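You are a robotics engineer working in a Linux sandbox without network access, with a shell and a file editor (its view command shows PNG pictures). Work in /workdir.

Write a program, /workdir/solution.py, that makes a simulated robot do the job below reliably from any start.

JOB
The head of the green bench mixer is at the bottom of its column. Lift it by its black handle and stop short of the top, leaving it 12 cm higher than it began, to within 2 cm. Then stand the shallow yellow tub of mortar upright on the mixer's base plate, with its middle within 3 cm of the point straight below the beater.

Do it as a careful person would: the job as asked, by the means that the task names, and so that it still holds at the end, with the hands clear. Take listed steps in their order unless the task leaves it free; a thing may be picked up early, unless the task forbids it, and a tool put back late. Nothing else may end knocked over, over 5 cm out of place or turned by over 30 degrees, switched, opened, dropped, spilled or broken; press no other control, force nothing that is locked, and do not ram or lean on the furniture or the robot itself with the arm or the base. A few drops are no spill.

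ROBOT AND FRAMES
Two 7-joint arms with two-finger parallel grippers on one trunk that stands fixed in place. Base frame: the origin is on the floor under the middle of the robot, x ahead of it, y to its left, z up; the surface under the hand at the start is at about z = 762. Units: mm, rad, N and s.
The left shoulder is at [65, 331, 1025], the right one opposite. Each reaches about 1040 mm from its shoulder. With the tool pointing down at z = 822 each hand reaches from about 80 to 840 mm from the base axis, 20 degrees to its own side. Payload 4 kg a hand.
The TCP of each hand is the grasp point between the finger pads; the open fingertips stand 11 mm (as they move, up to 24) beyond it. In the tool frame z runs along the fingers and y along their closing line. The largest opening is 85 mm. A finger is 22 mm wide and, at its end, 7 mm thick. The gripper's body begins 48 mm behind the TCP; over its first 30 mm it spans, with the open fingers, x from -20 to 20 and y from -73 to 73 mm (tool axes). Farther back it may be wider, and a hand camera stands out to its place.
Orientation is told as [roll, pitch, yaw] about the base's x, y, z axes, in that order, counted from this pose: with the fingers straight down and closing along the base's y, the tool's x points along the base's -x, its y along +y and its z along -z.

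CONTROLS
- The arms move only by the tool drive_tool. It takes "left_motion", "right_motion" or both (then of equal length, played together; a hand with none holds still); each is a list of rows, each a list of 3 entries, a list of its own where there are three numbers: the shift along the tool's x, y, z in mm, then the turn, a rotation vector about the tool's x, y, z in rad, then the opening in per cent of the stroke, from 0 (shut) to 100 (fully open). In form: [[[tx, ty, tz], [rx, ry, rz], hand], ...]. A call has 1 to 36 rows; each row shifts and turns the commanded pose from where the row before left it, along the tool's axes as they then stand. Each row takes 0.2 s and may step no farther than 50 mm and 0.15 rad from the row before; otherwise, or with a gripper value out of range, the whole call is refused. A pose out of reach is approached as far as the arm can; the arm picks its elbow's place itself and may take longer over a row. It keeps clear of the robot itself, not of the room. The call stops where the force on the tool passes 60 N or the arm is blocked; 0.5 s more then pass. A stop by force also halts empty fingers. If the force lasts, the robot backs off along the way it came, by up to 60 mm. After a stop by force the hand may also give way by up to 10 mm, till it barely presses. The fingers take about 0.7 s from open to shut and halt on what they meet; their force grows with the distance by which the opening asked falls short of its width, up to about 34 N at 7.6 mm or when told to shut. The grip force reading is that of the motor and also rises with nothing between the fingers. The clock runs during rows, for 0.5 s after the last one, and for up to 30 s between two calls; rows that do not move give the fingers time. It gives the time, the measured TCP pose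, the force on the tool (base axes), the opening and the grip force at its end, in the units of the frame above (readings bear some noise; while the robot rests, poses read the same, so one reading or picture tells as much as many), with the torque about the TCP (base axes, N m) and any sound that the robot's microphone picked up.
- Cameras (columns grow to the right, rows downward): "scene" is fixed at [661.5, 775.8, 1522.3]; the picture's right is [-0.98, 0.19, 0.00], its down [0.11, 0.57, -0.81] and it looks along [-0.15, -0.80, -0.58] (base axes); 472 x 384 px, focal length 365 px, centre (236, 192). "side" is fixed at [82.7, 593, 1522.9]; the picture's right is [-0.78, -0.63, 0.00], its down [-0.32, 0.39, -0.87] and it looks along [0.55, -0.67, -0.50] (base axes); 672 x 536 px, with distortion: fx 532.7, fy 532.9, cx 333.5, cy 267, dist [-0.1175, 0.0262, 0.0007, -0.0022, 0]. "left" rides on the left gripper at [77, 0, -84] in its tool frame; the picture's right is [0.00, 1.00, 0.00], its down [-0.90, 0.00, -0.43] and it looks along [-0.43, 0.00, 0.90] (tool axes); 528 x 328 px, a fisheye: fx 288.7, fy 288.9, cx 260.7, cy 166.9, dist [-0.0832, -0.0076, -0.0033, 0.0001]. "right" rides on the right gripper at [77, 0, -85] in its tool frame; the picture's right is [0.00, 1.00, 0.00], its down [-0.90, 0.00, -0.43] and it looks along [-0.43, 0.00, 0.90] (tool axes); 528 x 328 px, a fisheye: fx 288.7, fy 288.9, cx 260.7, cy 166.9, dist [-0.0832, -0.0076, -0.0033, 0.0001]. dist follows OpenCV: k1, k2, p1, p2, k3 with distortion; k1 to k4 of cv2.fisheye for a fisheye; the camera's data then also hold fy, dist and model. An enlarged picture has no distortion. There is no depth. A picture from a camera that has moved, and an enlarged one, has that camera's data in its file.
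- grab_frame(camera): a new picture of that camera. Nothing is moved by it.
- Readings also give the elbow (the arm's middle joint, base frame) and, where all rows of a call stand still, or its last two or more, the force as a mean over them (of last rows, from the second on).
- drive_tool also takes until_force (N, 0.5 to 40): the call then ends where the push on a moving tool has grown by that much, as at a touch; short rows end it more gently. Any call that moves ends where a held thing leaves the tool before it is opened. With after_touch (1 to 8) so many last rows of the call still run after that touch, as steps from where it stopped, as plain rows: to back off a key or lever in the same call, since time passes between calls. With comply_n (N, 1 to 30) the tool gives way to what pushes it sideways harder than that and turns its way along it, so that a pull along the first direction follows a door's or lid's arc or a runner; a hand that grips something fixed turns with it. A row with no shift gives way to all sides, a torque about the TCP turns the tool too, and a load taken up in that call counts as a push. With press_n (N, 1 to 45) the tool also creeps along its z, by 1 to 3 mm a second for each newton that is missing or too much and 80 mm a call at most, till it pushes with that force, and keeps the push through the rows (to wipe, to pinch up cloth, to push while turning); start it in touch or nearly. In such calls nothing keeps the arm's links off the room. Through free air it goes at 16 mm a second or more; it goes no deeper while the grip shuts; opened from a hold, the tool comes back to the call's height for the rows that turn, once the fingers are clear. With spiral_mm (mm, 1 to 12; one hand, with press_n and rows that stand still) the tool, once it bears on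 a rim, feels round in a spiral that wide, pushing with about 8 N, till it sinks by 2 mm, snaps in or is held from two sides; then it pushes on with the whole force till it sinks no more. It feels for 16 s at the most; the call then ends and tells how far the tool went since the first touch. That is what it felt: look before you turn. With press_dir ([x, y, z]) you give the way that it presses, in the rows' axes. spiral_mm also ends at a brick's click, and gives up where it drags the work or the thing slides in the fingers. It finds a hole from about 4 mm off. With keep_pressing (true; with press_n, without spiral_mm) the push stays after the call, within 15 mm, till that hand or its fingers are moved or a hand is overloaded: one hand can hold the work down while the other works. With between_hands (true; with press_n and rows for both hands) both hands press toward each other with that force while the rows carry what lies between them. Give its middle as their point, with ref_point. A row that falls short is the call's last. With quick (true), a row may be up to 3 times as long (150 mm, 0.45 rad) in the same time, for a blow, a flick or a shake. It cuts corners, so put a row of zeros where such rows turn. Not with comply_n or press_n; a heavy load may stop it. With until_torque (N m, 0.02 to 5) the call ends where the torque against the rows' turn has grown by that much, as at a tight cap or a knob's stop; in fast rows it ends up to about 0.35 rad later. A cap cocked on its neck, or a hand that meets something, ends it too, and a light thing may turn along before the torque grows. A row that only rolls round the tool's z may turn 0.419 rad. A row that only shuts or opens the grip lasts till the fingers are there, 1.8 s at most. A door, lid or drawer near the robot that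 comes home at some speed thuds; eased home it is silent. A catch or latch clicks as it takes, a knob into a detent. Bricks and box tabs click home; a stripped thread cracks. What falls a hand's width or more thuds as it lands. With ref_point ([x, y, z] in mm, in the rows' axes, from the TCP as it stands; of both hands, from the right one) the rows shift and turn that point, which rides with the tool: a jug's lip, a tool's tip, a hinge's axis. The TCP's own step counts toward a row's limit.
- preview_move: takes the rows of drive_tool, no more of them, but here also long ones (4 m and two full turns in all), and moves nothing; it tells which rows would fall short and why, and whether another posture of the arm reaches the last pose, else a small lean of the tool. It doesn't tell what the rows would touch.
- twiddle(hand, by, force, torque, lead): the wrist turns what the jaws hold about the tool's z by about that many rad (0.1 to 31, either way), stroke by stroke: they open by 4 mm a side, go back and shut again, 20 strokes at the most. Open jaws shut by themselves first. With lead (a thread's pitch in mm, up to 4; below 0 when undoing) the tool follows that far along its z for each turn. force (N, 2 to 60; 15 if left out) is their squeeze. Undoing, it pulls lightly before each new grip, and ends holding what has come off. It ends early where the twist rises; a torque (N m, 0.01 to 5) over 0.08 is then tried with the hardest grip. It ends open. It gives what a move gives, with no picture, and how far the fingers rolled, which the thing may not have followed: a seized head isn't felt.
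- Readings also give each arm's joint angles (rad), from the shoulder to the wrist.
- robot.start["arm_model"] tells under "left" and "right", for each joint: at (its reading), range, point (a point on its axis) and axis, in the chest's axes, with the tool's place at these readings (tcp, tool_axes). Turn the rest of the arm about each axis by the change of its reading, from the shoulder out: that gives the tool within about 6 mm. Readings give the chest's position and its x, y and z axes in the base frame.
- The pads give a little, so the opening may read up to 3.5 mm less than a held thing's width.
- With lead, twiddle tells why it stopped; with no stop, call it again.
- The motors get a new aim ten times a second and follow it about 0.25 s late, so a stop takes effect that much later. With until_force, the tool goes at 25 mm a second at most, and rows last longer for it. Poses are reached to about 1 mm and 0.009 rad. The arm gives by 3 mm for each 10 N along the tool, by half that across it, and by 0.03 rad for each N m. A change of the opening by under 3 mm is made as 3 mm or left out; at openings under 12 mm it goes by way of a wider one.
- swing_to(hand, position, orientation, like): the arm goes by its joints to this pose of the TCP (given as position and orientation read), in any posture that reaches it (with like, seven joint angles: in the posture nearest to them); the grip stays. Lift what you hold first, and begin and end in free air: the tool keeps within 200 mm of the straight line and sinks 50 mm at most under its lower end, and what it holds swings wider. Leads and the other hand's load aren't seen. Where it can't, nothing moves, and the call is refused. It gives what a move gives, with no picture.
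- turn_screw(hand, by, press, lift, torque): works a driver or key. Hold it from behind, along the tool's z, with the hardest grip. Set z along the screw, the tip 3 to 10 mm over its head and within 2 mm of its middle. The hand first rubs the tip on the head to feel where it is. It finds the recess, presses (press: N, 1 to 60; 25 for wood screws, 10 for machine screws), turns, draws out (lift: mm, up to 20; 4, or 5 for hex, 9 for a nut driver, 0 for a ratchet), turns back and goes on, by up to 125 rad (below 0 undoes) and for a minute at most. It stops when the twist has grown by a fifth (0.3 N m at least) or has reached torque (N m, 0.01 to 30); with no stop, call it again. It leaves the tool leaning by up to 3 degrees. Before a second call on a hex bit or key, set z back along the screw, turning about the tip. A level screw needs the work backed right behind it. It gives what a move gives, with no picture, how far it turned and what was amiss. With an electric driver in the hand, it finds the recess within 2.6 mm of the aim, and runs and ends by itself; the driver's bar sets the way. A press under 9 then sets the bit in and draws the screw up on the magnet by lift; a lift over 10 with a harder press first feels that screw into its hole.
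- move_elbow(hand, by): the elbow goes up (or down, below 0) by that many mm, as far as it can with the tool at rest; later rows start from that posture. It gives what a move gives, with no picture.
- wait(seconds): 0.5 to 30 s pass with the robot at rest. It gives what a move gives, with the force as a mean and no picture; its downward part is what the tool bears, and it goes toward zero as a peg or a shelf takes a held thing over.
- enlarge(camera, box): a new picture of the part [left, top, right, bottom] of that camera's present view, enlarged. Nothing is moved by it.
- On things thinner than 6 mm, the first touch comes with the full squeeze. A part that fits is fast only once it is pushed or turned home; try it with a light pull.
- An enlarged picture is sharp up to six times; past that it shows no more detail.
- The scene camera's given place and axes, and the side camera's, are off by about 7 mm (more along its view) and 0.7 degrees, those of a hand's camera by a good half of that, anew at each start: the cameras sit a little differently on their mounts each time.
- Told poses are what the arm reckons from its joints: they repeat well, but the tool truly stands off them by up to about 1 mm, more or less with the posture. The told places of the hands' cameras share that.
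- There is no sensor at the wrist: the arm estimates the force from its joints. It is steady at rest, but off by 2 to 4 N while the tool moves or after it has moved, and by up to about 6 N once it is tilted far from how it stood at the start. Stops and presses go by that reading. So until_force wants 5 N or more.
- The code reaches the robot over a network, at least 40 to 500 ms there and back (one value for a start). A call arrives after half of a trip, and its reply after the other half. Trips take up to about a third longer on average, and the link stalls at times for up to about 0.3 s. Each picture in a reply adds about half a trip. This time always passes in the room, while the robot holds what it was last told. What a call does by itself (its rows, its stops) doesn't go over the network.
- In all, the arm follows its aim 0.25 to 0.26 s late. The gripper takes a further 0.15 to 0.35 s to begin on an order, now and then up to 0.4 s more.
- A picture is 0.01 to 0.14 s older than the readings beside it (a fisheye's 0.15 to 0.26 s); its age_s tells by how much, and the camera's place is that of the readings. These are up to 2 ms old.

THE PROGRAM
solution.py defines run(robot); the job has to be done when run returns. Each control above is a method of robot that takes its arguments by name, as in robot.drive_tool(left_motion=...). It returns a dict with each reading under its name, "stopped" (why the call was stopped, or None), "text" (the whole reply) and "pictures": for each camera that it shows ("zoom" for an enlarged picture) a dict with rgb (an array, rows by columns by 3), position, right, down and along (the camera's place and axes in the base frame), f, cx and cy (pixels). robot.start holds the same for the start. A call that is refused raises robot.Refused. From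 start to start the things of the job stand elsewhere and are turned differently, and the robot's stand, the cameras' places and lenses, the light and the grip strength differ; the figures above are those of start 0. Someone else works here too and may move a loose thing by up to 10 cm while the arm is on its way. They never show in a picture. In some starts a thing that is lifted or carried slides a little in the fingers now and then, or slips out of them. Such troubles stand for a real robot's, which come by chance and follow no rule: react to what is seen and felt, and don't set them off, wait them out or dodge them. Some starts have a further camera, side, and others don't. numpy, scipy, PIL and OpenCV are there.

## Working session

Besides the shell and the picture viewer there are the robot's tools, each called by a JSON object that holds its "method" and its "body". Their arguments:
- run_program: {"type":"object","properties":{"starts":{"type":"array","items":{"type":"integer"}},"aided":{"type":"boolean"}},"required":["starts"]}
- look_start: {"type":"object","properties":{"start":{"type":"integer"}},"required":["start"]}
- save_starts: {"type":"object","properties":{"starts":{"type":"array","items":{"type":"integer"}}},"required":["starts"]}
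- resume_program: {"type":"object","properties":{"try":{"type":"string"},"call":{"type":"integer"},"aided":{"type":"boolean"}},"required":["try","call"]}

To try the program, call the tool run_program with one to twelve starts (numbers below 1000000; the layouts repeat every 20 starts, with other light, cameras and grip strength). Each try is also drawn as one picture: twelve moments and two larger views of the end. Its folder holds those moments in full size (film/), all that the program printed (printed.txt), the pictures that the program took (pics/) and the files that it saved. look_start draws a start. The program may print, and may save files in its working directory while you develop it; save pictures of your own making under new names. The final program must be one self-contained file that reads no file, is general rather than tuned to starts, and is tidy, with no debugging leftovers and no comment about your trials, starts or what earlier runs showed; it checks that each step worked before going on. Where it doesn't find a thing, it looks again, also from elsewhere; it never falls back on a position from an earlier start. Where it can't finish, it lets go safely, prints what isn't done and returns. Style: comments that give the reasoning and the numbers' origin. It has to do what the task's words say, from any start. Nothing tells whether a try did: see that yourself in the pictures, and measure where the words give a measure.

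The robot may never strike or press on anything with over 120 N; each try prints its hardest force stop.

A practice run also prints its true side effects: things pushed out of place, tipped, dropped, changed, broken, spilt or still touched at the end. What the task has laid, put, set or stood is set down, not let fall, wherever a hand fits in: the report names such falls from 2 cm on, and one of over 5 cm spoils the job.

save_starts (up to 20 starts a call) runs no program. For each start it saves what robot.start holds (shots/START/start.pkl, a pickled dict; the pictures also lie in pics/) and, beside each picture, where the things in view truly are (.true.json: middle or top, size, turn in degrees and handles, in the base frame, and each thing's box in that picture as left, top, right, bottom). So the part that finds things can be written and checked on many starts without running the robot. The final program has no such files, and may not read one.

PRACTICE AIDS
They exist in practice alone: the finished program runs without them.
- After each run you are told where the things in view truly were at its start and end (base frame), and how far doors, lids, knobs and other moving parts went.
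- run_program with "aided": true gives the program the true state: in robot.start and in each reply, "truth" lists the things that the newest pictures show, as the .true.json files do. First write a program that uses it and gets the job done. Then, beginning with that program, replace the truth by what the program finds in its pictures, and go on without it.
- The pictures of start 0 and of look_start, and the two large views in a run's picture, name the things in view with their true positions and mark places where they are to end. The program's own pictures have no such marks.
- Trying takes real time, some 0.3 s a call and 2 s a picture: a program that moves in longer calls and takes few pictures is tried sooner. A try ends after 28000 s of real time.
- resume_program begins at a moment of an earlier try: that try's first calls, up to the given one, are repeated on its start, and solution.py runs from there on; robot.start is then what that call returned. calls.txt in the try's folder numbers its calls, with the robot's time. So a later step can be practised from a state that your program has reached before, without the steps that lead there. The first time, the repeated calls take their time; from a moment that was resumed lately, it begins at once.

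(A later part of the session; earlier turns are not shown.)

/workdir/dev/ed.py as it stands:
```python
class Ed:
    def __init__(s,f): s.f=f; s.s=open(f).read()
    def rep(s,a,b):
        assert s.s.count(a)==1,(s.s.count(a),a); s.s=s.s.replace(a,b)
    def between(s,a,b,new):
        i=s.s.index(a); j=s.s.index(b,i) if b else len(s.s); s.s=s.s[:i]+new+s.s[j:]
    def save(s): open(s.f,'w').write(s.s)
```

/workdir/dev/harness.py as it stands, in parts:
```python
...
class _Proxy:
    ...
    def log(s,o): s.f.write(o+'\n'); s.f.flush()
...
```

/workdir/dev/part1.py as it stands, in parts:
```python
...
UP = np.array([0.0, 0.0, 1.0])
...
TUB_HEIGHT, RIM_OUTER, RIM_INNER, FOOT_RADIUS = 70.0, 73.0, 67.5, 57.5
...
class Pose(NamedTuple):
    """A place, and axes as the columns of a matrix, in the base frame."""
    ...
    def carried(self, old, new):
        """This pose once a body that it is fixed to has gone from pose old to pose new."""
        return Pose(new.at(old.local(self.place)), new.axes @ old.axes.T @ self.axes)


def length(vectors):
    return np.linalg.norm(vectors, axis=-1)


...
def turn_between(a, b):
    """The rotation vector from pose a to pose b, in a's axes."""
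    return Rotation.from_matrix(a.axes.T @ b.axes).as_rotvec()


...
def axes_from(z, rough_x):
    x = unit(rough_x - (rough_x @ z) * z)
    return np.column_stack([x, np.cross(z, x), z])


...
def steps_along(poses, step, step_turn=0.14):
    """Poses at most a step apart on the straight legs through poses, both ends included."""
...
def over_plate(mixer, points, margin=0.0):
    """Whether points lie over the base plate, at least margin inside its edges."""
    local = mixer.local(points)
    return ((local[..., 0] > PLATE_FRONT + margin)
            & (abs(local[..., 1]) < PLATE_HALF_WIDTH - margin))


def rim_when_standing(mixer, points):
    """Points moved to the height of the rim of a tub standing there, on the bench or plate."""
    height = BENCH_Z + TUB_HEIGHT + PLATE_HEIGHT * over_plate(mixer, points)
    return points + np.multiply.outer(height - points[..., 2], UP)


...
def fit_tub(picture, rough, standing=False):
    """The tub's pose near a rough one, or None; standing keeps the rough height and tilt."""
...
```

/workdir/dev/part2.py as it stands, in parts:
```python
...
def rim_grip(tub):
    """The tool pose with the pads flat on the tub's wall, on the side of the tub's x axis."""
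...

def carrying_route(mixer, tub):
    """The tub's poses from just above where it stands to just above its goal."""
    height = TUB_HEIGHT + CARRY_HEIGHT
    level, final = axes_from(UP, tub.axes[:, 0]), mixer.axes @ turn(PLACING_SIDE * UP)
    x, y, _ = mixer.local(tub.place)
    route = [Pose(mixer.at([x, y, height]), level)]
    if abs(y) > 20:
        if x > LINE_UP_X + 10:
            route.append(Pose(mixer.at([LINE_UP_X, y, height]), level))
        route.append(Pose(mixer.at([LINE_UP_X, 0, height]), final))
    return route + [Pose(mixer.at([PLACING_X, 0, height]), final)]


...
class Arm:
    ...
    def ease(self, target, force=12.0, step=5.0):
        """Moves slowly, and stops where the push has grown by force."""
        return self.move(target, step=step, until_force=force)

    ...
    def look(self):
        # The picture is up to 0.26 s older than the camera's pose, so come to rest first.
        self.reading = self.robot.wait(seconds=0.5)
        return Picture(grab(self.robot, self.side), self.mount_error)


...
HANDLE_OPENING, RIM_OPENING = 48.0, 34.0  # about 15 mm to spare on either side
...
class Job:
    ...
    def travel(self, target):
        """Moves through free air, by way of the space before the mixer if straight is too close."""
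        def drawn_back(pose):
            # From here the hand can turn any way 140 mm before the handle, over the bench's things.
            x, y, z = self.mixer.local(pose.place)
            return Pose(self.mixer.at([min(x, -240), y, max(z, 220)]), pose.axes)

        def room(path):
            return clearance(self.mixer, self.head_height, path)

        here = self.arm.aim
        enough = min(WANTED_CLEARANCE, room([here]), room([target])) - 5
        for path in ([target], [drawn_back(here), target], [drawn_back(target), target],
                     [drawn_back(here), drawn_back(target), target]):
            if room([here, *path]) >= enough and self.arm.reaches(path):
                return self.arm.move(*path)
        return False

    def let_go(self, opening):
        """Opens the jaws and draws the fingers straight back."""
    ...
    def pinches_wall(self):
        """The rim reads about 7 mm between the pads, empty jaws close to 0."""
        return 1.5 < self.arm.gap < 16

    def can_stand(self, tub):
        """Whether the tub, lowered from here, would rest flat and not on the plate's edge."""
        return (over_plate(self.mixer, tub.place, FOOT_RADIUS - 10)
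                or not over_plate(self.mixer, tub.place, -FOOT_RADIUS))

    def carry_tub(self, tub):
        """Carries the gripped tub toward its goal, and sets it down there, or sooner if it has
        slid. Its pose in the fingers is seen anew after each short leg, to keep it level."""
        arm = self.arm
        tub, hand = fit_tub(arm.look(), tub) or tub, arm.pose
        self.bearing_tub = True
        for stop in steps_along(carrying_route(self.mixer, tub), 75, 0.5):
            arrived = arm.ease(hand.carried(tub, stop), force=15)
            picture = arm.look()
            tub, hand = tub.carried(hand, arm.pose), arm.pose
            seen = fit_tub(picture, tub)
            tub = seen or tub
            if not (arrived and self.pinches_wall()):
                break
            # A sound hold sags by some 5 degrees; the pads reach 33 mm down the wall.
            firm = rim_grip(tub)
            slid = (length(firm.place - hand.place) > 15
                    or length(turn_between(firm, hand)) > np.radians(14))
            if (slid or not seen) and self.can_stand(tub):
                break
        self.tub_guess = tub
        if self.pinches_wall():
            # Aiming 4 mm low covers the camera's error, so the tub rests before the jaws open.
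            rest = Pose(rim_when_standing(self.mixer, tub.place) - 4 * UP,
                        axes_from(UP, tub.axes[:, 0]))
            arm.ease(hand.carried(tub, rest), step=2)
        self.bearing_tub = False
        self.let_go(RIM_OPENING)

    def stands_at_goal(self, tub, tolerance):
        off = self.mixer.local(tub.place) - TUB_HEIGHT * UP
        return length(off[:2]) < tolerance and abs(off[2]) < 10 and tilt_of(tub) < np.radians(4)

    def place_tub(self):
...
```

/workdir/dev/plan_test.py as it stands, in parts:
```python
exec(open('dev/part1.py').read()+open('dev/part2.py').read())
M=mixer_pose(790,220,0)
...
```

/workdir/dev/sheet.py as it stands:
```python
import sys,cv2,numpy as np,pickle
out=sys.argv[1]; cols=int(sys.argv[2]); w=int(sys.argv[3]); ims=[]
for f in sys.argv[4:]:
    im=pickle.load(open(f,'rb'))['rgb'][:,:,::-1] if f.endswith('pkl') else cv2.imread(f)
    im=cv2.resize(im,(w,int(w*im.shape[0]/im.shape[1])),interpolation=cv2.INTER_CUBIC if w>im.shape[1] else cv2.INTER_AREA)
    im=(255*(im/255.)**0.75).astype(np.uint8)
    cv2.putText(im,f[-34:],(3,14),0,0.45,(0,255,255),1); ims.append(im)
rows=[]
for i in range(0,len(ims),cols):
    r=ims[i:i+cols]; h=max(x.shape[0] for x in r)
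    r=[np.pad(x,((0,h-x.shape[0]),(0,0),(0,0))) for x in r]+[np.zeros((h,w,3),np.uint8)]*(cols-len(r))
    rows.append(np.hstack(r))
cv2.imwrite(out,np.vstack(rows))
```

{"method": "run_program", "body": {"starts": [12,16,4,17,20,21,22,26,30,34,38,43], "aided": true}}

```text
start 12: the program ran to its end; ended at 135 s after 80 calls; force stops 0; side effects: none; picture: runs/013_start12/film.png
truly, at the start (base frame, mm): mixer head middle [895.0, 221.0, 1061.0], slid to 0.0 (shut 0.0, open 170.0); mortar tub middle [794.0, 11.0, 797.0], turned 175.0 degrees; mixer's base plate top [840.0, 220.0, 784.0], turned -90.0 degrees; measuring jug middle [430.0, -180.0, 834.0], turned -70.0 degrees; patched panel middle [460.0, -447.0, 769.0], turned -90.0 degrees
truly, at the end (base frame, mm): mixer head middle [895.0, 221.0, 1181.0], slid to 120.2 (shut 0.0, open 170.0); mortar tub middle [835.0, 217.0, 819.0], turned -164.0 degrees; mixer's base plate top [840.0, 220.0, 784.0], turned -90.0 degrees; beater middle [840.0, 220.0, 1041.0], turned to 0.0 degrees (shut 0.0, open 360.0); measuring jug middle [430.0, -180.0, 834.0], turned -70.0 degrees; patched panel middle [460.0, -447.0, 769.0], turned -90.0 degrees; bench scale middle [470.0, 250.0, 771.0], turned -90.0 degrees
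truly, parts that move: mixer head slides from 0 (shut) to 170 (open) mm: 0 at the start, 0 to 126.3 on the way, 120.2 at the end; beater turns from 0 (shut) to 360 (open) degrees: 0 at the start, 0 to 0 on the way, 0 at the end; bench scale tare button slides from 0 (shut) to 2 (open) mm: -0 at the start, -0 to -0 on the way, -0 at the end; mixer switch turns from -8 (shut) to 8 (open) degrees: -8 at the start, -8 to -8 on the way, -8 at the end; sanding drawer slides from 0 (shut) to 330 (open) mm: 0 at the start, 0 to 0 on the way, 0 at the end; dial turns from 0 (shut) to 355 (open) degrees: 0 at the start, 0 to 0 on the way, 0 at the end; fan heater heat dial turns from 0 (shut) to 120 (open) degrees: 0 at the start, 0 to 0 on the way, 0 at the end
Done: the head is 120 mm up, and the tub stands 9 mm from the point below the beater.

start 16: the program ran to its end; ended at 108 s after 74 calls; force stops 0; side effects: none; picture: runs/013_start16/film.png
truly, at the start (base frame, mm): mixer head middle [895.0, 271.0, 1061.0], slid to 0.0 (shut 0.0, open 170.0); mortar tub middle [703.0, 62.0, 797.0], turned 74.0 degrees; mixer's base plate top [840.0, 270.0, 784.0], turned -90.0 degrees; measuring jug middle [430.0, -130.0, 834.0], turned -70.0 degrees; patched panel middle [460.0, -397.0, 769.0], turned -90.0 degrees
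truly, at the end (base frame, mm): mixer head middle [895.0, 271.0, 1181.0], slid to 119.6 (shut 0.0, open 170.0); mortar tub middle [834.0, 271.0, 819.0], turned 92.0 degrees; mixer's base plate top [840.0, 270.0, 784.0], turned -90.0 degrees; beater middle [840.0, 270.0, 1041.0], turned to 0.0 degrees (shut 0.0, open 360.0); measuring jug middle [430.0, -130.0, 834.0], turned -70.0 degrees; patched panel middle [460.0, -397.0, 769.0], turned -90.0 degrees; bench scale middle [470.0, 300.0, 771.0], turned -90.0 degrees
truly, parts that move: mixer head slides from 0 (shut) to 170 (open) mm: 0 at the start, 0 to 119.6 on the way, 119.6 at the end; beater turns from 0 (shut) to 360 (open) degrees: 0 at the start, 0 to 0 on the way, 0 at the end; bench scale tare button slides from 0 (shut) to 2 (open) mm: -0 at the start, -0 to -0 on the way, -0 at the end; mixer switch turns from -8 (shut) to 8 (open) degrees: -8 at the start, -8 to -8 on the way, -8 at the end; sanding drawer slides from 0 (shut) to 330 (open) mm: 0 at the start, 0 to 0 on the way, 0 at the end; dial turns from 0 (shut) to 355 (open) degrees: 0 at the start, 0 to 0 on the way, 0 at the end; fan heater heat dial turns from 0 (shut) to 120 (open) degrees: 0 at the start, 0 to 0 on the way, 0 at the end
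Done: the head is 120 mm up, and the tub stands 7 mm from the point below the beater.

start 4: the program ran to its end; ended at 113 s after 74 calls; force stops 0; side effects: none; picture: runs/013_start4/film.png
truly, at the start (base frame, mm): mixer head middle [845.0, 221.0, 1061.0], slid to 0.0 (shut 0.0, open 170.0); mortar tub middle [683.0, 31.0, 797.0], turned 94.0 degrees; mixer's base plate top [790.0, 220.0, 784.0], turned -90.0 degrees; measuring jug middle [380.0, -180.0, 834.0], turned -70.0 degrees; patched panel middle [410.0, -447.0, 769.0], turned -90.0 degrees; skimmed sample panel middle [595.0, -200.0, 769.0], turned -90.0 degrees
truly, at the end (base frame, mm): mixer head middle [845.0, 221.0, 1181.0], slid to 119.8 (shut 0.0, open 170.0); mortar tub middle [786.0, 219.0, 819.0], turned 121.0 degrees; mixer's base plate top [790.0, 220.0, 784.0], turned -90.0 degrees; beater middle [790.0, 220.0, 1041.0], turned to 0.0 degrees (shut 0.0, open 360.0); measuring jug middle [380.0, -180.0, 834.0], turned -70.0 degrees; patched panel middle [410.0, -447.0, 769.0], turned -90.0 degrees; skimmed sample panel middle [595.0, -200.0, 769.0], turned -90.0 degrees; bench scale middle [420.0, 250.0, 771.0], turned -90.0 degrees
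truly, parts that move: mixer head slides from 0 (shut) to 170 (open) mm: 0 at the start, 0 to 119.8 on the way, 119.8 at the end; beater turns from 0 (shut) to 360 (open) degrees: 0 at the start, 0 to 0 on the way, 0 at the end; bench scale tare button slides from 0 (shut) to 2 (open) mm: -0 at the start, -0 to -0 on the way, -0 at the end; mixer switch turns from -8 (shut) to 8 (open) degrees: -8 at the start, -8 to -8 on the way, -8 at the end; sanding drawer slides from 0 (shut) to 330 (open) mm: 0 at the start, 0 to 0 on the way, 0 at the end; dial turns from 0 (shut) to 355 (open) degrees: 0 at the start, 0 to 0 on the way, 0 at the end; fan heater heat dial turns from 0 (shut) to 120 (open) degrees: 0 at the start, 0 to 0 on the way, 0 at the end
Done: the head is 120 mm up, and the tub stands 5 mm from the point below the beater.

start 17: the program ran to its end; ended at 113 s after 78 calls; force stops 0; side effects: none; picture: runs/013_start17/film.png
truly, at the start (base frame, mm): mixer head middle [845.0, 220.0, 1061.0], slid to 0.0 (shut 0.0, open 170.0); mortar tub middle [653.0, 1.0, 797.0], turned 6.0 degrees; mixer's base plate top [790.0, 220.0, 784.0], turned -90.0 degrees; measuring jug middle [380.0, -180.0, 834.0], turned -70.0 degrees
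truly, at the end (base frame, mm): mixer head middle [845.0, 220.0, 1181.0], slid to 119.9 (shut 0.0, open 170.0); mortar tub middle [788.0, 219.0, 819.0], turned 43.0 degrees; mixer's base plate top [790.0, 220.0, 784.0], turned -90.0 degrees; beater middle [790.0, 220.0, 1041.0], turned to 0.0 degrees (shut 0.0, open 360.0); bench scale middle [420.0, 250.0, 771.0], turned -90.0 degrees
truly, parts that move: mixer head slides from 0 (shut) to 170 (open) mm: 0 at the start, 0 to 119.9 on the way, 119.9 at the end; beater turns from 0 (shut) to 360 (open) degrees: 0 at the start, 0 to 0 on the way, 0 at the end; bench scale tare button slides from 0 (shut) to 2 (open) mm: -0 at the start, -0 to -0 on the way, -0 at the end; mixer switch turns from -8 (shut) to 8 (open) degrees: -8 at the start, -8 to -8 on the way, -8 at the end; sanding drawer slides from 0 (shut) to 330 (open) mm: 0 at the start, 0 to 0 on the way, 0 at the end; dial turns from 0 (shut) to 355 (open) degrees: 0 at the start, 0 to 0 on the way, 0 at the end; fan heater heat dial turns from 0 (shut) to 120 (open) degrees: 0 at the start, 0 to 0 on the way, 0 at the end
Done: the head is 120 mm up, and the tub stands 3 mm from the point below the beater.

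start 20: the program ran to its end; ended at 134 s after 74 calls; force stops 0; side effects: none; picture: runs/013_start20/film.png
truly, at the start (base frame, mm): mixer head middle [845.0, 221.0, 1061.0], slid to 0.0 (shut 0.0, open 170.0); mortar tub middle [650.0, 34.0, 797.0], turned -178.0 degrees; mixer's base plate top [790.0, 220.0, 784.0], turned -90.0 degrees; measuring jug middle [380.0, -180.0, 834.0], turned -70.0 degrees; patched panel middle [410.0, -447.0, 769.0], turned -90.0 degrees; skimmed sample panel middle [595.0, -200.0, 769.0], turned -90.0 degrees
truly, at the end (base frame, mm): mixer head middle [845.0, 221.0, 1181.0], slid to 119.9 (shut 0.0, open 170.0); mortar tub middle [785.0, 218.0, 819.0], turned -160.0 degrees; mixer's base plate top [790.0, 220.0, 784.0], turned -90.0 degrees; beater middle [790.0, 220.0, 1041.0], turned to 0.0 degrees (shut 0.0, open 360.0); measuring jug middle [380.0, -180.0, 834.0], turned -70.0 degrees; patched panel middle [410.0, -447.0, 769.0], turned -90.0 degrees; skimmed sample panel middle [595.0, -200.0, 769.0], turned -90.0 degrees; bench scale middle [420.0, 250.0, 771.0], turned -90.0 degrees
truly, parts that move: mixer head slides from 0 (shut) to 170 (open) mm: 0 at the start, 0 to 119.9 on the way, 119.9 at the end; beater turns from 0 (shut) to 360 (open) degrees: 0 at the start, 0 to 0 on the way, 0 at the end; bench scale tare button slides from 0 (shut) to 2 (open) mm: -0 at the start, -0 to -0 on the way, -0 at the end; mixer switch turns from -8 (shut) to 8 (open) degrees: -8 at the start, -8 to -8 on the way, -8 at the end; sanding drawer slides from 0 (shut) to 330 (open) mm: 0 at the start, 0 to 0 on the way, 0 at the end; dial turns from 0 (shut) to 355 (open) degrees: 0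 at the start, 0 to 0 on the way, 0 at the end; fan heater heat dial turns from 0 (shut) to 120 (open) degrees: 0 at the start, 0 to 0 on the way, 0 at the end
Done: the head is 120 mm up, and the tub stands 6 mm from the point below the beater.

start 21: the program ran to its end; ended at 113 s after 77 calls; force stops 0; side effects: none; picture: runs/013_start21/film.png
truly, at the start (base frame, mm): mixer head middle [895.0, 221.0, 1061.0], slid to 0.0 (shut 0.0, open 170.0); mortar tub middle [834.0, 24.0, 797.0], turned 26.0 degrees; mixer's base plate top [840.0, 220.0, 784.0], turned -90.0 degrees; measuring jug middle [430.0, -180.0, 834.0], turned -70.0 degrees; patched panel middle [460.0, -447.0, 769.0], turned -90.0 degrees
truly, at the end (base frame, mm): mixer head middle [895.0, 221.0, 1182.0], slid to 120.7 (shut 0.0, open 170.0); mortar tub middle [836.0, 221.0, 819.0], turned 43.0 degrees; mixer's base plate top [840.0, 220.0, 784.0], turned -90.0 degrees; beater middle [840.0, 220.0, 1042.0], turned to 0.0 degrees (shut 0.0, open 360.0); measuring jug middle [430.0, -180.0, 834.0], turned -70.0 degrees; patched panel middle [460.0, -447.0, 769.0], turned -90.0 degrees; bench scale middle [470.0, 250.0, 771.0], turned -90.0 degrees
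truly, parts that move: mixer head slides from 0 (shut) to 170 (open) mm: 0 at the start, 0 to 120.7 on the way, 120.7 at the end; beater turns from 0 (shut) to 360 (open) degrees: 0 at the start, 0 to 0 on the way, 0 at the end; bench scale tare button slides from 0 (shut) to 2 (open) mm: -0 at the start, -0 to -0 on the way, -0 at the end; mixer switch turns from -8 (shut) to 8 (open) degrees: -8 at the start, -8 to -8 on the way, -8 at the end; sanding drawer slides from 0 (shut) to 330 (open) mm: 0 at the start, 0 to 0 on the way, 0 at the end; dial turns from 0 (shut) to 355 (open) degrees: 0 at the start, 0 to 0 on the way, 0 at the end; fan heater heat dial turns from 0 (shut) to 120 (open) degrees: 0 at the start, 0 to 0 on the way, 0 at the end
Done: the head is 121 mm up, and the tub stands 6 mm from the point below the beater.

start 22: the program ran to its end; ended at 202 s after 121 calls; force stops 0; side effects: none; picture: runs/013_start22/film.png
truly, at the start (base frame, mm): mixer head middle [895.0, 220.0, 1061.0], slid to 0.0 (shut 0.0, open 170.0); mortar tub middle [811.0, 23.0, 797.0], turned 161.0 degrees; mixer's base plate top [840.0, 220.0, 784.0], turned -90.0 degrees; measuring jug middle [430.0, -180.0, 834.0], turned -70.0 degrees
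truly, at the end (base frame, mm): mixer head middle [895.0, 220.0, 1179.0], slid to 117.8 (shut 0.0, open 170.0); mortar tub middle [838.0, 219.0, 819.0], turned -173.0 degrees; mixer's base plate top [840.0, 220.0, 784.0], turned -90.0 degrees; beater middle [840.0, 220.0, 1039.0], turned to 0.0 degrees (shut 0.0, open 360.0); bench scale middle [470.0, 250.0, 771.0], turned -90.0 degrees
truly, parts that move: mixer head slides from 0 (shut) to 170 (open) mm: 0 at the start, 0 to 117.8 on the way, 117.8 at the end; beater turns from 0 (shut) to 360 (open) degrees: 0 at the start, 0 to 0 on the way, 0 at the end; bench scale tare button slides from 0 (shut) to 2 (open) mm: -0 at the start, -0 to -0 on the way, -0 at the end; mixer switch turns from -8 (shut) to 8 (open) degrees: -8 at the start, -8 to -8 on the way, -8 at the end; sanding drawer slides from 0 (shut) to 330 (open) mm: 0 at the start, 0 to 0 on the way, 0 at the end; dial turns from 0 (shut) to 355 (open) degrees: 0 at the start, 0 to 0 on the way, 0 at the end; fan heater heat dial turns from 0 (shut) to 120 (open) degrees: 0 at the start, 0 to 0 on the way, 0 at the end
Done: the head is 118 mm up, and the tub stands 5 mm from the point below the beater.

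start 26: the program ran to its end; ended at 103 s after 73 calls; force stops 0; side effects: none; picture: runs/013_start26/film.png
truly, at the start (base frame, mm): mixer head middle [895.0, 271.0, 1061.0], slid to 0.0 (shut 0.0, open 170.0); mortar tub middle [625.0, 122.0, 797.0], turned 4.0 degrees; mixer's base plate top [840.0, 270.0, 784.0], turned -90.0 degrees; measuring jug middle [430.0, -130.0, 834.0], turned -70.0 degrees; patched panel middle [460.0, -397.0, 769.0], turned -90.0 degrees
truly, at the end (base frame, mm): mixer head middle [895.0, 271.0, 1181.0], slid to 119.8 (shut 0.0, open 170.0); mortar tub middle [836.0, 267.0, 819.0], turned 35.0 degrees; mixer's base plate top [840.0, 270.0, 784.0], turned -90.0 degrees; beater middle [840.0, 270.0, 1041.0], turned to 0.0 degrees (shut 0.0, open 360.0); measuring jug middle [430.0, -130.0, 834.0], turned -70.0 degrees; patched panel middle [460.0, -397.0, 769.0], turned -90.0 degrees; bench scale middle [470.0, 300.0, 771.0], turned -90.0 degrees
truly, parts that move: mixer head slides from 0 (shut) to 170 (open) mm: 0 at the start, 0 to 119.8 on the way, 119.8 at the end; beater turns from 0 (shut) to 360 (open) degrees: 0 at the start, 0 to 0 on the way, 0 at the end; bench scale tare button slides from 0 (shut) to 2 (open) mm: -0 at the start, -0 to -0 on the way, -0 at the end; mixer switch turns from -8 (shut) to 8 (open) degrees: -8 at the start, -8 to -8 on the way, -8 at the end; sanding drawer slides from 0 (shut) to 330 (open) mm: 0 at the start, 0 to 0 on the way, 0 at the end; dial turns from 0 (shut) to 355 (open) degrees: 0 at the start, 0 to 0 on the way, 0 at the end
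Done: the head is 120 mm up, and the tub stands 6 mm from the point below the beater.

start 30: the program ran to its end; ended at 187 s after 98 calls; force stops 0; side effects: none; picture: runs/013_start30/film.png
truly, at the start (base frame, mm): mixer head middle [795.0, 271.0, 1061.0], slid to 0.0 (shut 0.0, open 170.0); mortar tub middle [617.0, 66.0, 797.0], turned -165.0 degrees; mixer's base plate top [740.0, 270.0, 784.0], turned -90.0 degrees; patched panel middle [360.0, -397.0, 769.0], turned -90.0 degrees; measuring jug middle [330.0, -130.0, 834.0], turned -70.0 degrees; brick middle [625.0, -345.0, 794.0], turned 0.0 degrees; fan heater heat dial middle [770.0, -215.0, 996.0], turned to 0.0 degrees (shut 0.0, open 120.0); skimmed sample panel middle [545.0, -150.0, 769.0], turned -90.0 degrees
truly, at the end (base frame, mm): mixer head middle [795.0, 271.0, 1181.0], slid to 119.4 (shut 0.0, open 170.0); mortar tub middle [736.0, 276.0, 819.0], turned -110.0 degrees; mixer's base plate top [740.0, 270.0, 784.0], turned -90.0 degrees; beater middle [740.0, 270.0, 1041.0], turned to 0.0 degrees (shut 0.0, open 360.0); patched panel middle [360.0, -397.0, 769.0], turned -90.0 degrees; measuring jug middle [330.0, -130.0, 834.0], turned -70.0 degrees; brick middle [625.0, -345.0, 794.0], turned 0.0 degrees; fan heater heat dial middle [770.0, -215.0, 996.0], turned to 0.0 degrees (shut 0.0, open 120.0); skimmed sample panel middle [545.0, -150.0, 769.0], turned -90.0 degrees; bench scale middle [370.0, 300.0, 771.0], turned -90.0 degrees
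truly, parts that move: mixer head slides from 0 (shut) to 170 (open) mm: 0 at the start, 0 to 119.4 on the way, 119.4 at the end; fan heater heat dial turns from 0 (shut) to 120 (open) degrees: 0 at the start, 0 to 0 on the way, 0 at the end; beater turns from 0 (shut) to 360 (open) degrees: 0 at the start, 0 to 0 on the way, 0 at the end; bench scale tare button slides from 0 (shut) to 2 (open) mm: -0 at the start, -0 to -0 on the way, -0 at the end; mixer switch turns from -8 (shut) to 8 (open) degrees: -8 at the start, -8 to -8 on the way, -8 at the end; dial turns from 0 (shut) to 355 (open) degrees: 0 at the start, 0 to 0 on the way, 0 at the end
Done: the head is 119 mm up, and the tub stands 9 mm from the point below the beater.

start 34: the program ran to its end; ended at 102 s after 77 calls; force stops 0; side effects: none; picture: runs/013_start34/film.png
truly, at the start (base frame, mm): mixer head middle [795.0, 221.0, 1061.0], slid to 0.0 (shut 0.0, open 170.0); mortar tub middle [575.0, 13.0, 797.0], turned -177.0 degrees; mixer's base plate top [740.0, 220.0, 784.0], turned -90.0 degrees; measuring jug middle [330.0, -180.0, 834.0], turned -70.0 degrees; patched panel middle [360.0, -447.0, 769.0], turned -90.0 degrees; skimmed sample panel middle [545.0, -200.0, 769.0], turned -90.0 degrees; brick middle [625.0, -395.0, 794.0], turned 0.0 degrees; fan heater heat dial middle [770.0, -265.0, 996.0], turned to 0.0 degrees (shut 0.0, open 120.0)
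truly, at the end (base frame, mm): mixer head middle [795.0, 221.0, 1181.0], slid to 119.7 (shut 0.0, open 170.0); mortar tub middle [735.0, 219.0, 819.0], turned -140.0 degrees; mixer's base plate top [740.0, 220.0, 784.0], turned -90.0 degrees; beater middle [740.0, 220.0, 1041.0], turned to 0.0 degrees (shut 0.0, open 360.0); measuring jug middle [330.0, -180.0, 834.0], turned -70.0 degrees; patched panel middle [360.0, -447.0, 769.0], turned -90.0 degrees; skimmed sample panel middle [545.0, -200.0, 769.0], turned -90.0 degrees; brick middle [625.0, -395.0, 794.0], turned 0.0 degrees; fan heater heat dial middle [770.0, -265.0, 996.0], turned to 0.0 degrees (shut 0.0, open 120.0); bench scale middle [370.0, 250.0, 771.0], turned -90.0 degrees
truly, parts that move: mixer head slides from 0 (shut) to 170 (open) mm: 0 at the start, 0 to 119.7 on the way, 119.7 at the end; fan heater heat dial turns from 0 (shut) to 120 (open) degrees: 0 at the start, 0 to 0 on the way, 0 at the end; beater turns from 0 (shut) to 360 (open) degrees: 0 at the start, 0 to 0 on the way, 0 at the end; bench scale tare button slides from 0 (shut) to 2 (open) mm: -0 at the start, -0 to -0 on the way, -0 at the end; mixer switch turns from -8 (shut) to 8 (open) degrees: -8 at the start, -8 to -8 on the way, -8 at the end; sanding drawer slides from 0 (shut) to 330 (open) mm: 0 at the start, 0 to 0 on the way, 0 at the end; dial turns from 0 (shut) to 355 (open) degrees: 0 at the start, 0 to 0 on the way, 0 at the end
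Done: the head is 120 mm up, and the tub stands 6 mm from the point below the beater.

start 38: the program ran to its end; ended at 105 s after 74 calls; force stops 0; side effects: none; picture: runs/013_start38/film.png
truly, at the start (base frame, mm): mixer head middle [845.0, 221.0, 1061.0], slid to 0.0 (shut 0.0, open 170.0); mortar tub middle [621.0, 44.0, 797.0], turned 172.0 degrees; mixer's base plate top [790.0, 220.0, 784.0], turned -90.0 degrees; measuring jug middle [380.0, -180.0, 834.0], turned -70.0 degrees; patched panel middle [410.0, -447.0, 769.0], turned -90.0 degrees; skimmed sample panel middle [595.0, -200.0, 769.0], turned -90.0 degrees
truly, at the end (base frame, mm): mixer head middle [845.0, 221.0, 1181.0], slid to 119.7 (shut 0.0, open 170.0); mortar tub middle [786.0, 217.0, 819.0], turned -161.0 degrees; mixer's base plate top [790.0, 220.0, 784.0], turned -90.0 degrees; beater middle [790.0, 220.0, 1041.0], turned to 0.0 degrees (shut 0.0, open 360.0); measuring jug middle [380.0, -180.0, 834.0], turned -70.0 degrees; patched panel middle [410.0, -447.0, 769.0], turned -90.0 degrees; skimmed sample panel middle [595.0, -200.0, 769.0], turned -90.0 degrees; bench scale middle [420.0, 250.0, 771.0], turned -90.0 degrees
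truly, parts that move: mixer head slides from 0 (shut) to 170 (open) mm: 0 at the start, 0 to 119.7 on the way, 119.7 at the end; beater turns from 0 (shut) to 360 (open) degrees: 0 at the start, 0 to 0 on the way, 0 at the end; bench scale tare button slides from 0 (shut) to 2 (open) mm: -0 at the start, -0 to -0 on the way, -0 at the end; mixer switch turns from -8 (shut) to 8 (open) degrees: -8 at the start, -8 to -8 on the way, -8 at the end; sanding drawer slides from 0 (shut) to 330 (open) mm: 0 at the start, 0 to 0 on the way, 0 at the end; dial turns from 0 (shut) to 355 (open) degrees: 0 at the start, 0 to 0 on the way, 0 at the end; fan heater heat dial turns from 0 (shut) to 120 (open) degrees: 0 at the start, 0 to 0 on the way, 0 at the end
Done: the head is 120 mm up, and the tub stands 6 mm from the point below the beater.

start 43: the program ran to its end; ended at 102 s after 73 calls; force stops 0; side effects: none; picture: runs/013_start43/film.png
truly, at the start (base frame, mm): mixer head middle [795.0, 221.0, 1061.0], slid to 0.0 (shut 0.0, open 170.0); mortar tub middle [651.0, 36.0, 797.0], turned 94.0 degrees; mixer's base plate top [740.0, 220.0, 784.0], turned -90.0 degrees; measuring jug middle [330.0, -180.0, 834.0], turned -70.0 degrees; patched panel middle [360.0, -447.0, 769.0], turned -90.0 degrees; skimmed sample panel middle [545.0, -200.0, 769.0], turned -90.0 degrees; brick middle [625.0, -395.0, 794.0], turned 0.0 degrees; fan heater heat dial middle [770.0, -265.0, 996.0], turned to 0.0 degrees (shut 0.0, open 120.0)
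truly, at the end (base frame, mm): mixer head middle [795.0, 221.0, 1181.0], slid to 119.4 (shut 0.0, open 170.0); mortar tub middle [737.0, 219.0, 819.0], turned 124.0 degrees; mixer's base plate top [740.0, 220.0, 784.0], turned -90.0 degrees; beater middle [740.0, 220.0, 1041.0], turned to 0.0 degrees (shut 0.0, open 360.0); measuring jug middle [330.0, -180.0, 834.0], turned -70.0 degrees; patched panel middle [360.0, -447.0, 769.0], turned -90.0 degrees; skimmed sample panel middle [545.0, -200.0, 769.0], turned -90.0 degrees; brick middle [625.0, -395.0, 794.0], turned 0.0 degrees; fan heater heat dial middle [770.0, -265.0, 996.0], turned to 0.0 degrees (shut 0.0, open 120.0); bench scale middle [370.0, 250.0, 771.0], turned -90.0 degrees
truly, parts that move: mixer head slides from 0 (shut) to 170 (open) mm: 0 at the start, 0 to 119.4 on the way, 119.4 at the end; fan heater heat dial turns from 0 (shut) to 120 (open) degrees: 0 at the start, 0 to 0 on the way, 0 at the end; beater turns from 0 (shut) to 360 (open) degrees: 0 at the start, 0 to 0 on the way, 0 at the end; bench scale tare button slides from 0 (shut) to 2 (open) mm: -0 at the start, -0 to -0 on the way, -0 at the end; mixer switch turns from -8 (shut) to 8 (open) degrees: -8 at the start, -8 to -8 on the way, -8 at the end; sanding drawer slides from 0 (shut) to 330 (open) mm: 0 at the start, 0 to 0 on the way, 0 at the end; dial turns from 0 (shut) to 355 (open) degrees: 0 at the start, 0 to 0 on the way, 0 at the end
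Done: the head is 120 mm up, and the tub stands 4 mm from the point below the beater.
```

```bash
cd /workdir && cat > dev/lg.sh <<'E'
#!/bin/bash
# compact log of the tub part
sed -n "/${2:-find_tub}/,\$p" runs/$1/log.txt | grep -v "search_tub \[" | sed 's/ q=[^ ]*//; s/HEAD [^ ]* //; s/ t=[^ ]*//; s/drive //; s/grab_ look<//; s/ yaw [^ ]*//; s/\.[0-9]\([],]\)/\1/g; s/  */ /g' | awk '/^ /{printf "%s",$0;next}{printf "\n%s",$0}' | cut -c1-190
E
chmod +x dev/lg.sh; dev/lg.sh 013_start22; dev/lg.sh 013_start30
```

```text
32 grab_ tub_whereabouts<find_tub TRUE [811, 23, 797] tilt 0
34 travel<find_tub p=[638,3,1051] F=[2,-1,2] gap=34.0 
36 find_tub TRUE [811, 23, 797] tilt 0 fit_tub [808. 23.4 832] tilt 0.4 Q0.88 fit_tub [808. 23.5 832. ] tilt 0.0 Q0.88
39 travel<grip_tub p=[765,105,894] F=[0,-0,0] gap=34.0 
41 grip_tub TRUE [811, 23, 797] tilt 0 fit_tub [809.8 25.5 831] tilt 0.3 Q0.90 fit_tub [809.8 25.6 832. ] tilt 0.0 Q0.88
42 ease<grip_tub p=[782,103,868] F=[-0,-1,0] gap=34.0 
43 ease<grip_tub p=[809,94,822] F=[-0,-0,0] gap=34.0 
45 grip_tub TRUE [811, 23, 797] tilt 0 fit_tub [810.2 25.9 831] tilt 0.2 Q0.71
46 set_jaws<grip_tub p=[809,93,823] F=[-0,-3,3] gap=8.0 
48 carry_tub TRUE [813, 27, 797] tilt 0 fit_tub [812. 29.4 831] tilt 0.2 Q0.65
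49 ease<carry_tub p=[809,93,858] F=[-1,-1,-3] gap=7.2 
51 carry_tub TRUE [814, 28, 805] tilt 9 fit_tub [813.8 26.2 840] tilt 8.5 Q0.63
52 ease<carry_tub p=[809,95,839] F=[-2,-0,7] gap=7.2 
53 set_jaws<let_go<carry_tub p=[809,95,839] F=[-0,-1,1] gap=34.4 
54 ease<let_go<carry_tub p=[763,121,902] F=[-0,-1,-0] gap=34.4 
56 travel<find_tub p=[638,25,1058] F=[-0,-3,3] gap=34.4 
58 find_tub TRUE [815, 22, 797] tilt 0 fit_tub [811.4 23.4 833] tilt 0.6 Q0.91 fit_tub [812.2 23.1 832. ] tilt 0.0 Q0.92
61 travel<grip_tub p=[769,105,894] F=[-0,-0,0] gap=34.4 
63 grip_tub TRUE [815, 22, 797] tilt 0 fit_tub [814.2 24.8 831] tilt 0.2 Q0.88 fit_tub [814. 25.1 832. ] tilt 0.0 Q0.88
64 ease<grip_tub p=[786,103,868] F=[-0,-1,1] gap=34.4 
65 ease<grip_tub p=[813,93,821] F=[-0,-1,1] gap=34.4 
67 grip_tub TRUE [815, 22, 797] tilt 0 fit_tub [814.5 25. 831] tilt 0.3 Q0.72
68 set_jaws<grip_tub p=[813,92,822] F=[0,-3,2] gap=8.4 
70 carry_tub TRUE [817, 26, 797] tilt 0 fit_tub [816.2 28.7 831] tilt 0.3 Q0.65
71 ease<carry_tub p=[814,92,856] F=[0,-1,-1] gap=4.8 
73 carry_tub TRUE [814, 20, 799] tilt 2 fit_tub [812.7 21.9 834. ] tilt 1.8 Q0.67
74 ease<carry_tub p=[814,94,852] F=[-0,0,5] gap=4.4 OFF4 
75 set_jaws<let_go<carry_tub p=[814,93,852] F=[0,-0,1] gap=34.0 OFF4 
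76 ease<let_go<carry_tub p=[771,111,918] F=[0,-0,0] gap=34.0 
78 travel<find_tub p=[638,20,1051] F=[0,-1,3] gap=34.0 
80 find_tub TRUE [813, 19, 797] tilt 0 fit_tub [809.2 20.2 833] tilt 0.5 Q0.90 fit_tub [810. 20. 832.] tilt 0.0 Q0.92
83 travel<grip_tub p=[768,103,893] F=[0,-1,0] gap=34.0 
85 grip_tub TRUE [813, 19, 797] tilt 0 fit_tub [812. 21.7 831] tilt 0.3 Q0.90 fit_tub [811.9 21.8 832. ] tilt 0.0 Q0.89
86 ease<grip_tub p=[784,100,867] F=[-0,-1,1] gap=34.0 
87 ease<grip_tub p=[812,91,821] F=[0,-0,1] gap=34.0 
89 grip_tub TRUE [813, 19, 797] tilt 0 fit_tub [812. 22. 831] tilt 0.2 Q0.72
90 set_jaws<grip_tub p=[812,89,822] F=[-0,-2,3] gap=6.8 
92 carry_tub TRUE [817, 23, 797] tilt 0 fit_tub [816.1 26.4 831] tilt 0.4 Q0.62
93 ease<carry_tub p=[813,91,857] F=[0,-0,-3] gap=6.4 
95 carry_tub TRUE [816, 25, 828] tilt 3 fit_tub [815. 26.9 862] tilt 2.2 Q0.66
96 ease<carry_tub p=[783,90,857] F=[0,-1,-5] gap=6.4 
98 carry_tub TRUE [786, 24, 831] tilt 1 fit_tub [785.4 27.2 864] tilt 0.1 Q0.67
99 ease<carry_tub p=[773,153,857] F=[0,-1,-4] gap=6.4 
101 carry_tub TRUE [786, 88, 831] tilt 1 fit_tub [785.1 90.8 865] tilt 0.6 Q0.71
102 ease<carry_tub p=[761,215,856] F=[-0,-2,-3] gap=6.4 
104 carry_tub TRUE [786, 153, 830] tilt 1 fit_tub [784.5 155.9 865] tilt 0.5 Q0.70
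105 ease<carry_tub p=[752,275,856] F=[-0,-1,-3] gap=6.4 
107 carry_tub TRUE [787, 218, 830] tilt 1 fit_tub [785.2 220.4 864] tilt 0.2 Q0.71
108 ease<carry_tub p=[802,276,857] F=[-1,-0,-3] gap=6.4 OFF3 
110 carry_tub TRUE [837, 219, 831] tilt 0 fit_tub [835.2 220.9 866. ] tilt 0.2 Q0.64
111 ease<carry_tub p=[803,276,844] F=[1,-1,5] gap=6.4 OFF4 
112 set_jaws<let_go<carry_tub p=[803,276,844] F=[0,-0,2] gap=34.0 OFF4 
113 ease<let_go<carry_tub p=[756,272,911] F=[0,-0,0] gap=34.0 
115 travel<find_tub p=[643,220,1085] F=[-0,-1,2] gap=34.0 
117 find_tub TRUE [838, 219, 819] tilt 0 fit_tub [835.8 219.9 851] tilt 0.3 Q0.88 fit_tub [834.5 219.9 854. ] tilt 0.0 Q0.89
119 travel<inspect p=[611,246,1193] F=[0,-0,2] gap=85.2 
121 inspect TRUE [838, 219, 819] tilt 0 fit_head_height 121.0 Q0.39 fit_tub [835.6 219.8 852] tilt 0.2 Q0.90 fit_tub [834.7 220.1 854. ] tilt 0.0 Q0.88

31 grab_ tub_whereabouts<find_tub TRUE [617, 66, 797] tilt 0
33 travel<find_tub p=[511,66,1047] F=[3,-0,0] gap=33.9 
35 find_tub TRUE [617, 66, 797] tilt 0 fit_tub [616.7 66.9 834. ] tilt 0.7 Q0.96 fit_tub [617. 66.7 832. ] tilt 0.0 Q0.97
38 travel<grip_tub p=[549,130,894] F=[-0,2,0] gap=33.9 
40 grip_tub TRUE [617, 66, 797] tilt 0 fit_tub [617.6 67.9 832] tilt 0.2 Q0.89 fit_tub [617.7 67.9 832. ] tilt 0.0 Q0.89
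41 ease<grip_tub p=[565,130,869] F=[1,0,-1] gap=33.9 
42 ease<grip_tub p=[594,131,822] F=[1,1,-0] gap=33.9 
44 grip_tub TRUE [617, 66, 797] tilt 0 fit_tub [618. 68.2 831] tilt 0.3 Q0.73
45 set_jaws<grip_tub p=[595,131,823] F=[0,0,-1] gap=6.4 
47 carry_tub TRUE [621, 70, 797] tilt 0 fit_tub [621.1 72.5 832] tilt 0.5 Q0.72
48 ease<carry_tub p=[595,130,857] F=[-0,-0,-6] gap=6.1 
50 carry_tub TRUE [619, 70, 828] tilt 3 fit_tub [620.6 70.5 862] tilt 2.8 Q0.66
51 ease<carry_tub p=[609,171,860] F=[1,-8,-2] gap=6.4 OFF27 stopped in row 14 (left hand): the force on the tool changed by as much as was asked; the commanded pose now lies on the row's lin
53 carry_tub TRUE [635, 106, 823] tilt 5 fit_tub [638.3 109. 858] tilt 5.1 Q0.65
54 ease<carry_tub p=[611,168,859] F=[-0,-3,-1] gap=6.1 OFF29 stopped in row 8 (left hand): the force on the tool changed by as much as was asked; the commanded pose now lies on the row's lin
55 set_jaws<let_go<carry_tub p=[611,167,859] F=[2,0,-0] gap=33.9 
56 ease<let_go<carry_tub p=[564,177,927] F=[1,2,0] gap=33.9 OFF3 
58 travel<find_tub p=[519,111,1073] F=[-0,0,-1] gap=33.9 OFF3 
60 find_tub TRUE [637, 100, 808] tilt 13 fit_tub [636.4 92.6 845] tilt 12.7 Q0.93
63 travel<grip_tub p=[625,172,926] F=[1,0,0] gap=33.9 OFF4 
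65 grip_tub TRUE [637, 100, 808] tilt 13 fit_tub [638.9 93.3 843] tilt 12.7 Q0.90
66 ease<grip_tub p=[640,168,896] F=[-1,-0,-1] gap=33.9 OFF4 
67 ease<grip_tub p=[663,161,846] F=[-0,0,0] gap=33.9 OFF5 
69 grip_tub TRUE [637, 100, 808] tilt 13 fit_tub [639.6 93.1 842] tilt 12.0 Q0.64
70 set_jaws<grip_tub p=[662,157,847] F=[0,-3,0] gap=8.3 
72 carry_tub TRUE [642, 100, 809] tilt 13 fit_tub [643.5 94.7 844] tilt 12.8 Q0.68
73 ease<carry_tub p=[663,160,853] F=[0,-0,-5] gap=7.7 OFF6 
75 carry_tub TRUE [641, 99, 823] tilt 5 fit_tub [642.6 97.6 857] tilt 4.3 Q0.62
76 ease<carry_tub p=[660,222,858] F=[0,0,-5] gap=7.7 OFF4 
78 carry_tub TRUE [656, 156, 832] tilt 1 fit_tub [657.3 158.1 867] tilt 0.3 Q0.62
79 ease<carry_tub p=[657,278,857] F=[1,-1,-5] gap=7.7 OFF4 
81 carry_tub TRUE [671, 213, 830] tilt 1 fit_tub [671.8 215. 866] tilt 0.4 Q0.62
82 ease<carry_tub p=[653,330,857] F=[0,2,-5] gap=7.7 OFF4 
84 carry_tub TRUE [686, 272, 830] tilt 1 fit_tub [685.6 274.5 866] tilt 0.3 Q0.60
85 ease<carry_tub p=[703,331,857] F=[0,-3,-5] gap=7.7 OFF5 
87 carry_tub TRUE [736, 272, 830] tilt 1 fit_tub [735.7 274. 866. ] tilt 0.6 Q0.55
88 ease<carry_tub p=[704,334,845] F=[1,-1,6] gap=7.7 OFF6 
89 set_jaws<let_go<carry_tub p=[702,334,843] F=[2,0,0] gap=33.9 OFF6 
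90 ease<let_go<carry_tub p=[656,332,909] F=[2,-0,-0] gap=33.9 OFF5 
92 travel<find_tub p=[544,275,1086] F=[1,0,-1] gap=33.9 
94 find_tub TRUE [736, 276, 819] tilt 0 fit_tub [735.4 276.5 852] tilt 0.6 Q0.88 fit_tub [734.8 276.2 854. ] tilt 0.0 Q0.88
96 travel<inspect p=[513,297,1193] F=[1,0,-0] gap=85.1 
98 inspect TRUE [736, 276, 819] tilt 0 fit_head_height 125.0 Q0.43 fit_tub [735.4 276.4 852] tilt 0.6 Q0.91 fit_tub [734.5 276.2 854. ] tilt 0.0 Q0.92
```

```bash
cd /workdir && grep -h "stopped in" runs/013_start30/log.txt | cut -c130-520 | head -1; python3 - <<'E'
import re,glob,numpy as np
for f in sorted(glob.glob('runs/013_*/log.txt')):
    q=np.array([[float(x) for x in m.split(',')] for m in re.findall(r' q=\[(.*?)\]',open(f).read())]); print(f[9:-8],q[:,5].min(),q[:,3].max(),q[:,6].min(),q[:,6].max(),end=' | ')
print()
import sys; sys.path.insert(0,'dev')
from ed import Ed
e=Ed('dev/part2.py')
e.between('    def carry_tub','    def stands_at_goal','''    def carry_tub(self, tub):
        """Carries the gripped tub toward its goal and sets it down there. If it slides or bumps
        on the way, it is set down at the nearest flat place, to be gripped anew."""
        arm = self.arm
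        tub, hand = fit_tub(arm.look(), tub) or tub, arm.pose
        stops = steps_along(carrying_route(self.mixer, tub), 75, 0.5)
        last_flat = stops[0]
        self.bearing_tub = True
        for stop in stops:
            arrived = arm.ease(hand.carried(tub, stop), force=15)
            # Seeing after each leg how the tub hangs keeps it level and at its height.
            picture = arm.look()
            tub, hand = tub.carried(hand, arm.pose), arm.pose
            seen = fit_tub(picture, tub)
            tub = seen or tub
            if not (arrived and self.pinches_wall()):
                break
            if can_stand(self.mixer, tub):
                last_flat = stop
                if not seen or has_slid(tub, hand):
                    break
        if self.pinches_wall():
            above = Pose(tub.place, axes_from(UP, tub.axes[:, 0]))
            if not can_stand(self.mixer, tub) and arm.ease(hand.carried(tub, last_flat), force=15):
                above = last_flat
            # Aiming 4 mm low covers the camera's error, so the tub rests before the jaws open.
            rest = Pose(rim_when_standing(self.mixer, above.place) - 4 * UP, above.axes)
            arm.ease(hand.carried(tub, rest), step=2)
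        self.tub_guess = tub.carried(hand, arm.pose)
        self.bearing_tub = False
        self.let_go(RIM_OPENING)

''')
e.between('    def can_stand','    def carry_tub','')
e.rep('''def carrying_route(''','''def has_slid(tub, hand):
    """A sound hold sags by some 5 degrees, and its pads reach 33 mm down the wall."""
    firm = rim_grip(tub)
    return length(firm.place - hand.place) > 15 or length(turn_between(firm, hand)) > np.radians(14)


def can_stand(mixer, tub):
    """Whether the tub, lowered from here, would rest flat and not on the plate's edge."""
    return (over_plate(mixer, tub.place, FOOT_RADIUS - 10)
            or not over_plate(mixer, tub.place, -FOOT_RADIUS - 5))


def carrying_route(''')
e.rep('''        here = self.arm.aim
''','''        # In free air the arm stands at its true aim, which a stop may have left elsewhere.
        here = self.arm.aim = self.arm.pose
''')
e.save()
E
python3 dev/sheet.py tmp/g.png 3 440 runs/013_start22/p0{48,51,73}.pkl runs/013_start30/p0{53,60,72}.pkl
```

```text
row 14 (left hand): the force on the tool changed by as much as was asked; the commanded pose now lies on the row's line, as far along as the tool got
start12 -0.1 2.1 -0.7 2.3 | start16 -0.2 2.1 -0.5 2.3 | start17 -0.2 2.2 0.0 2.6 | start20 -0.2 2.2 0.1 2.4 | start21 -0.1 2.1 -0.6 2.3 | start22 -0.1 2.1 -0.8 2.7 | start26 -0.2 2.1 -0.7 2.3 | start30 -0.5 2.3 -0.1 2.7 | start34 -0.5 2.3 -0.8 2.5 | start38 -0.2 2.2 -0.2 2.4 | start4 -0.1 2.2 -0.7 2.4 | start43 -0.5 2.3 -0.6 2.5 | 
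```

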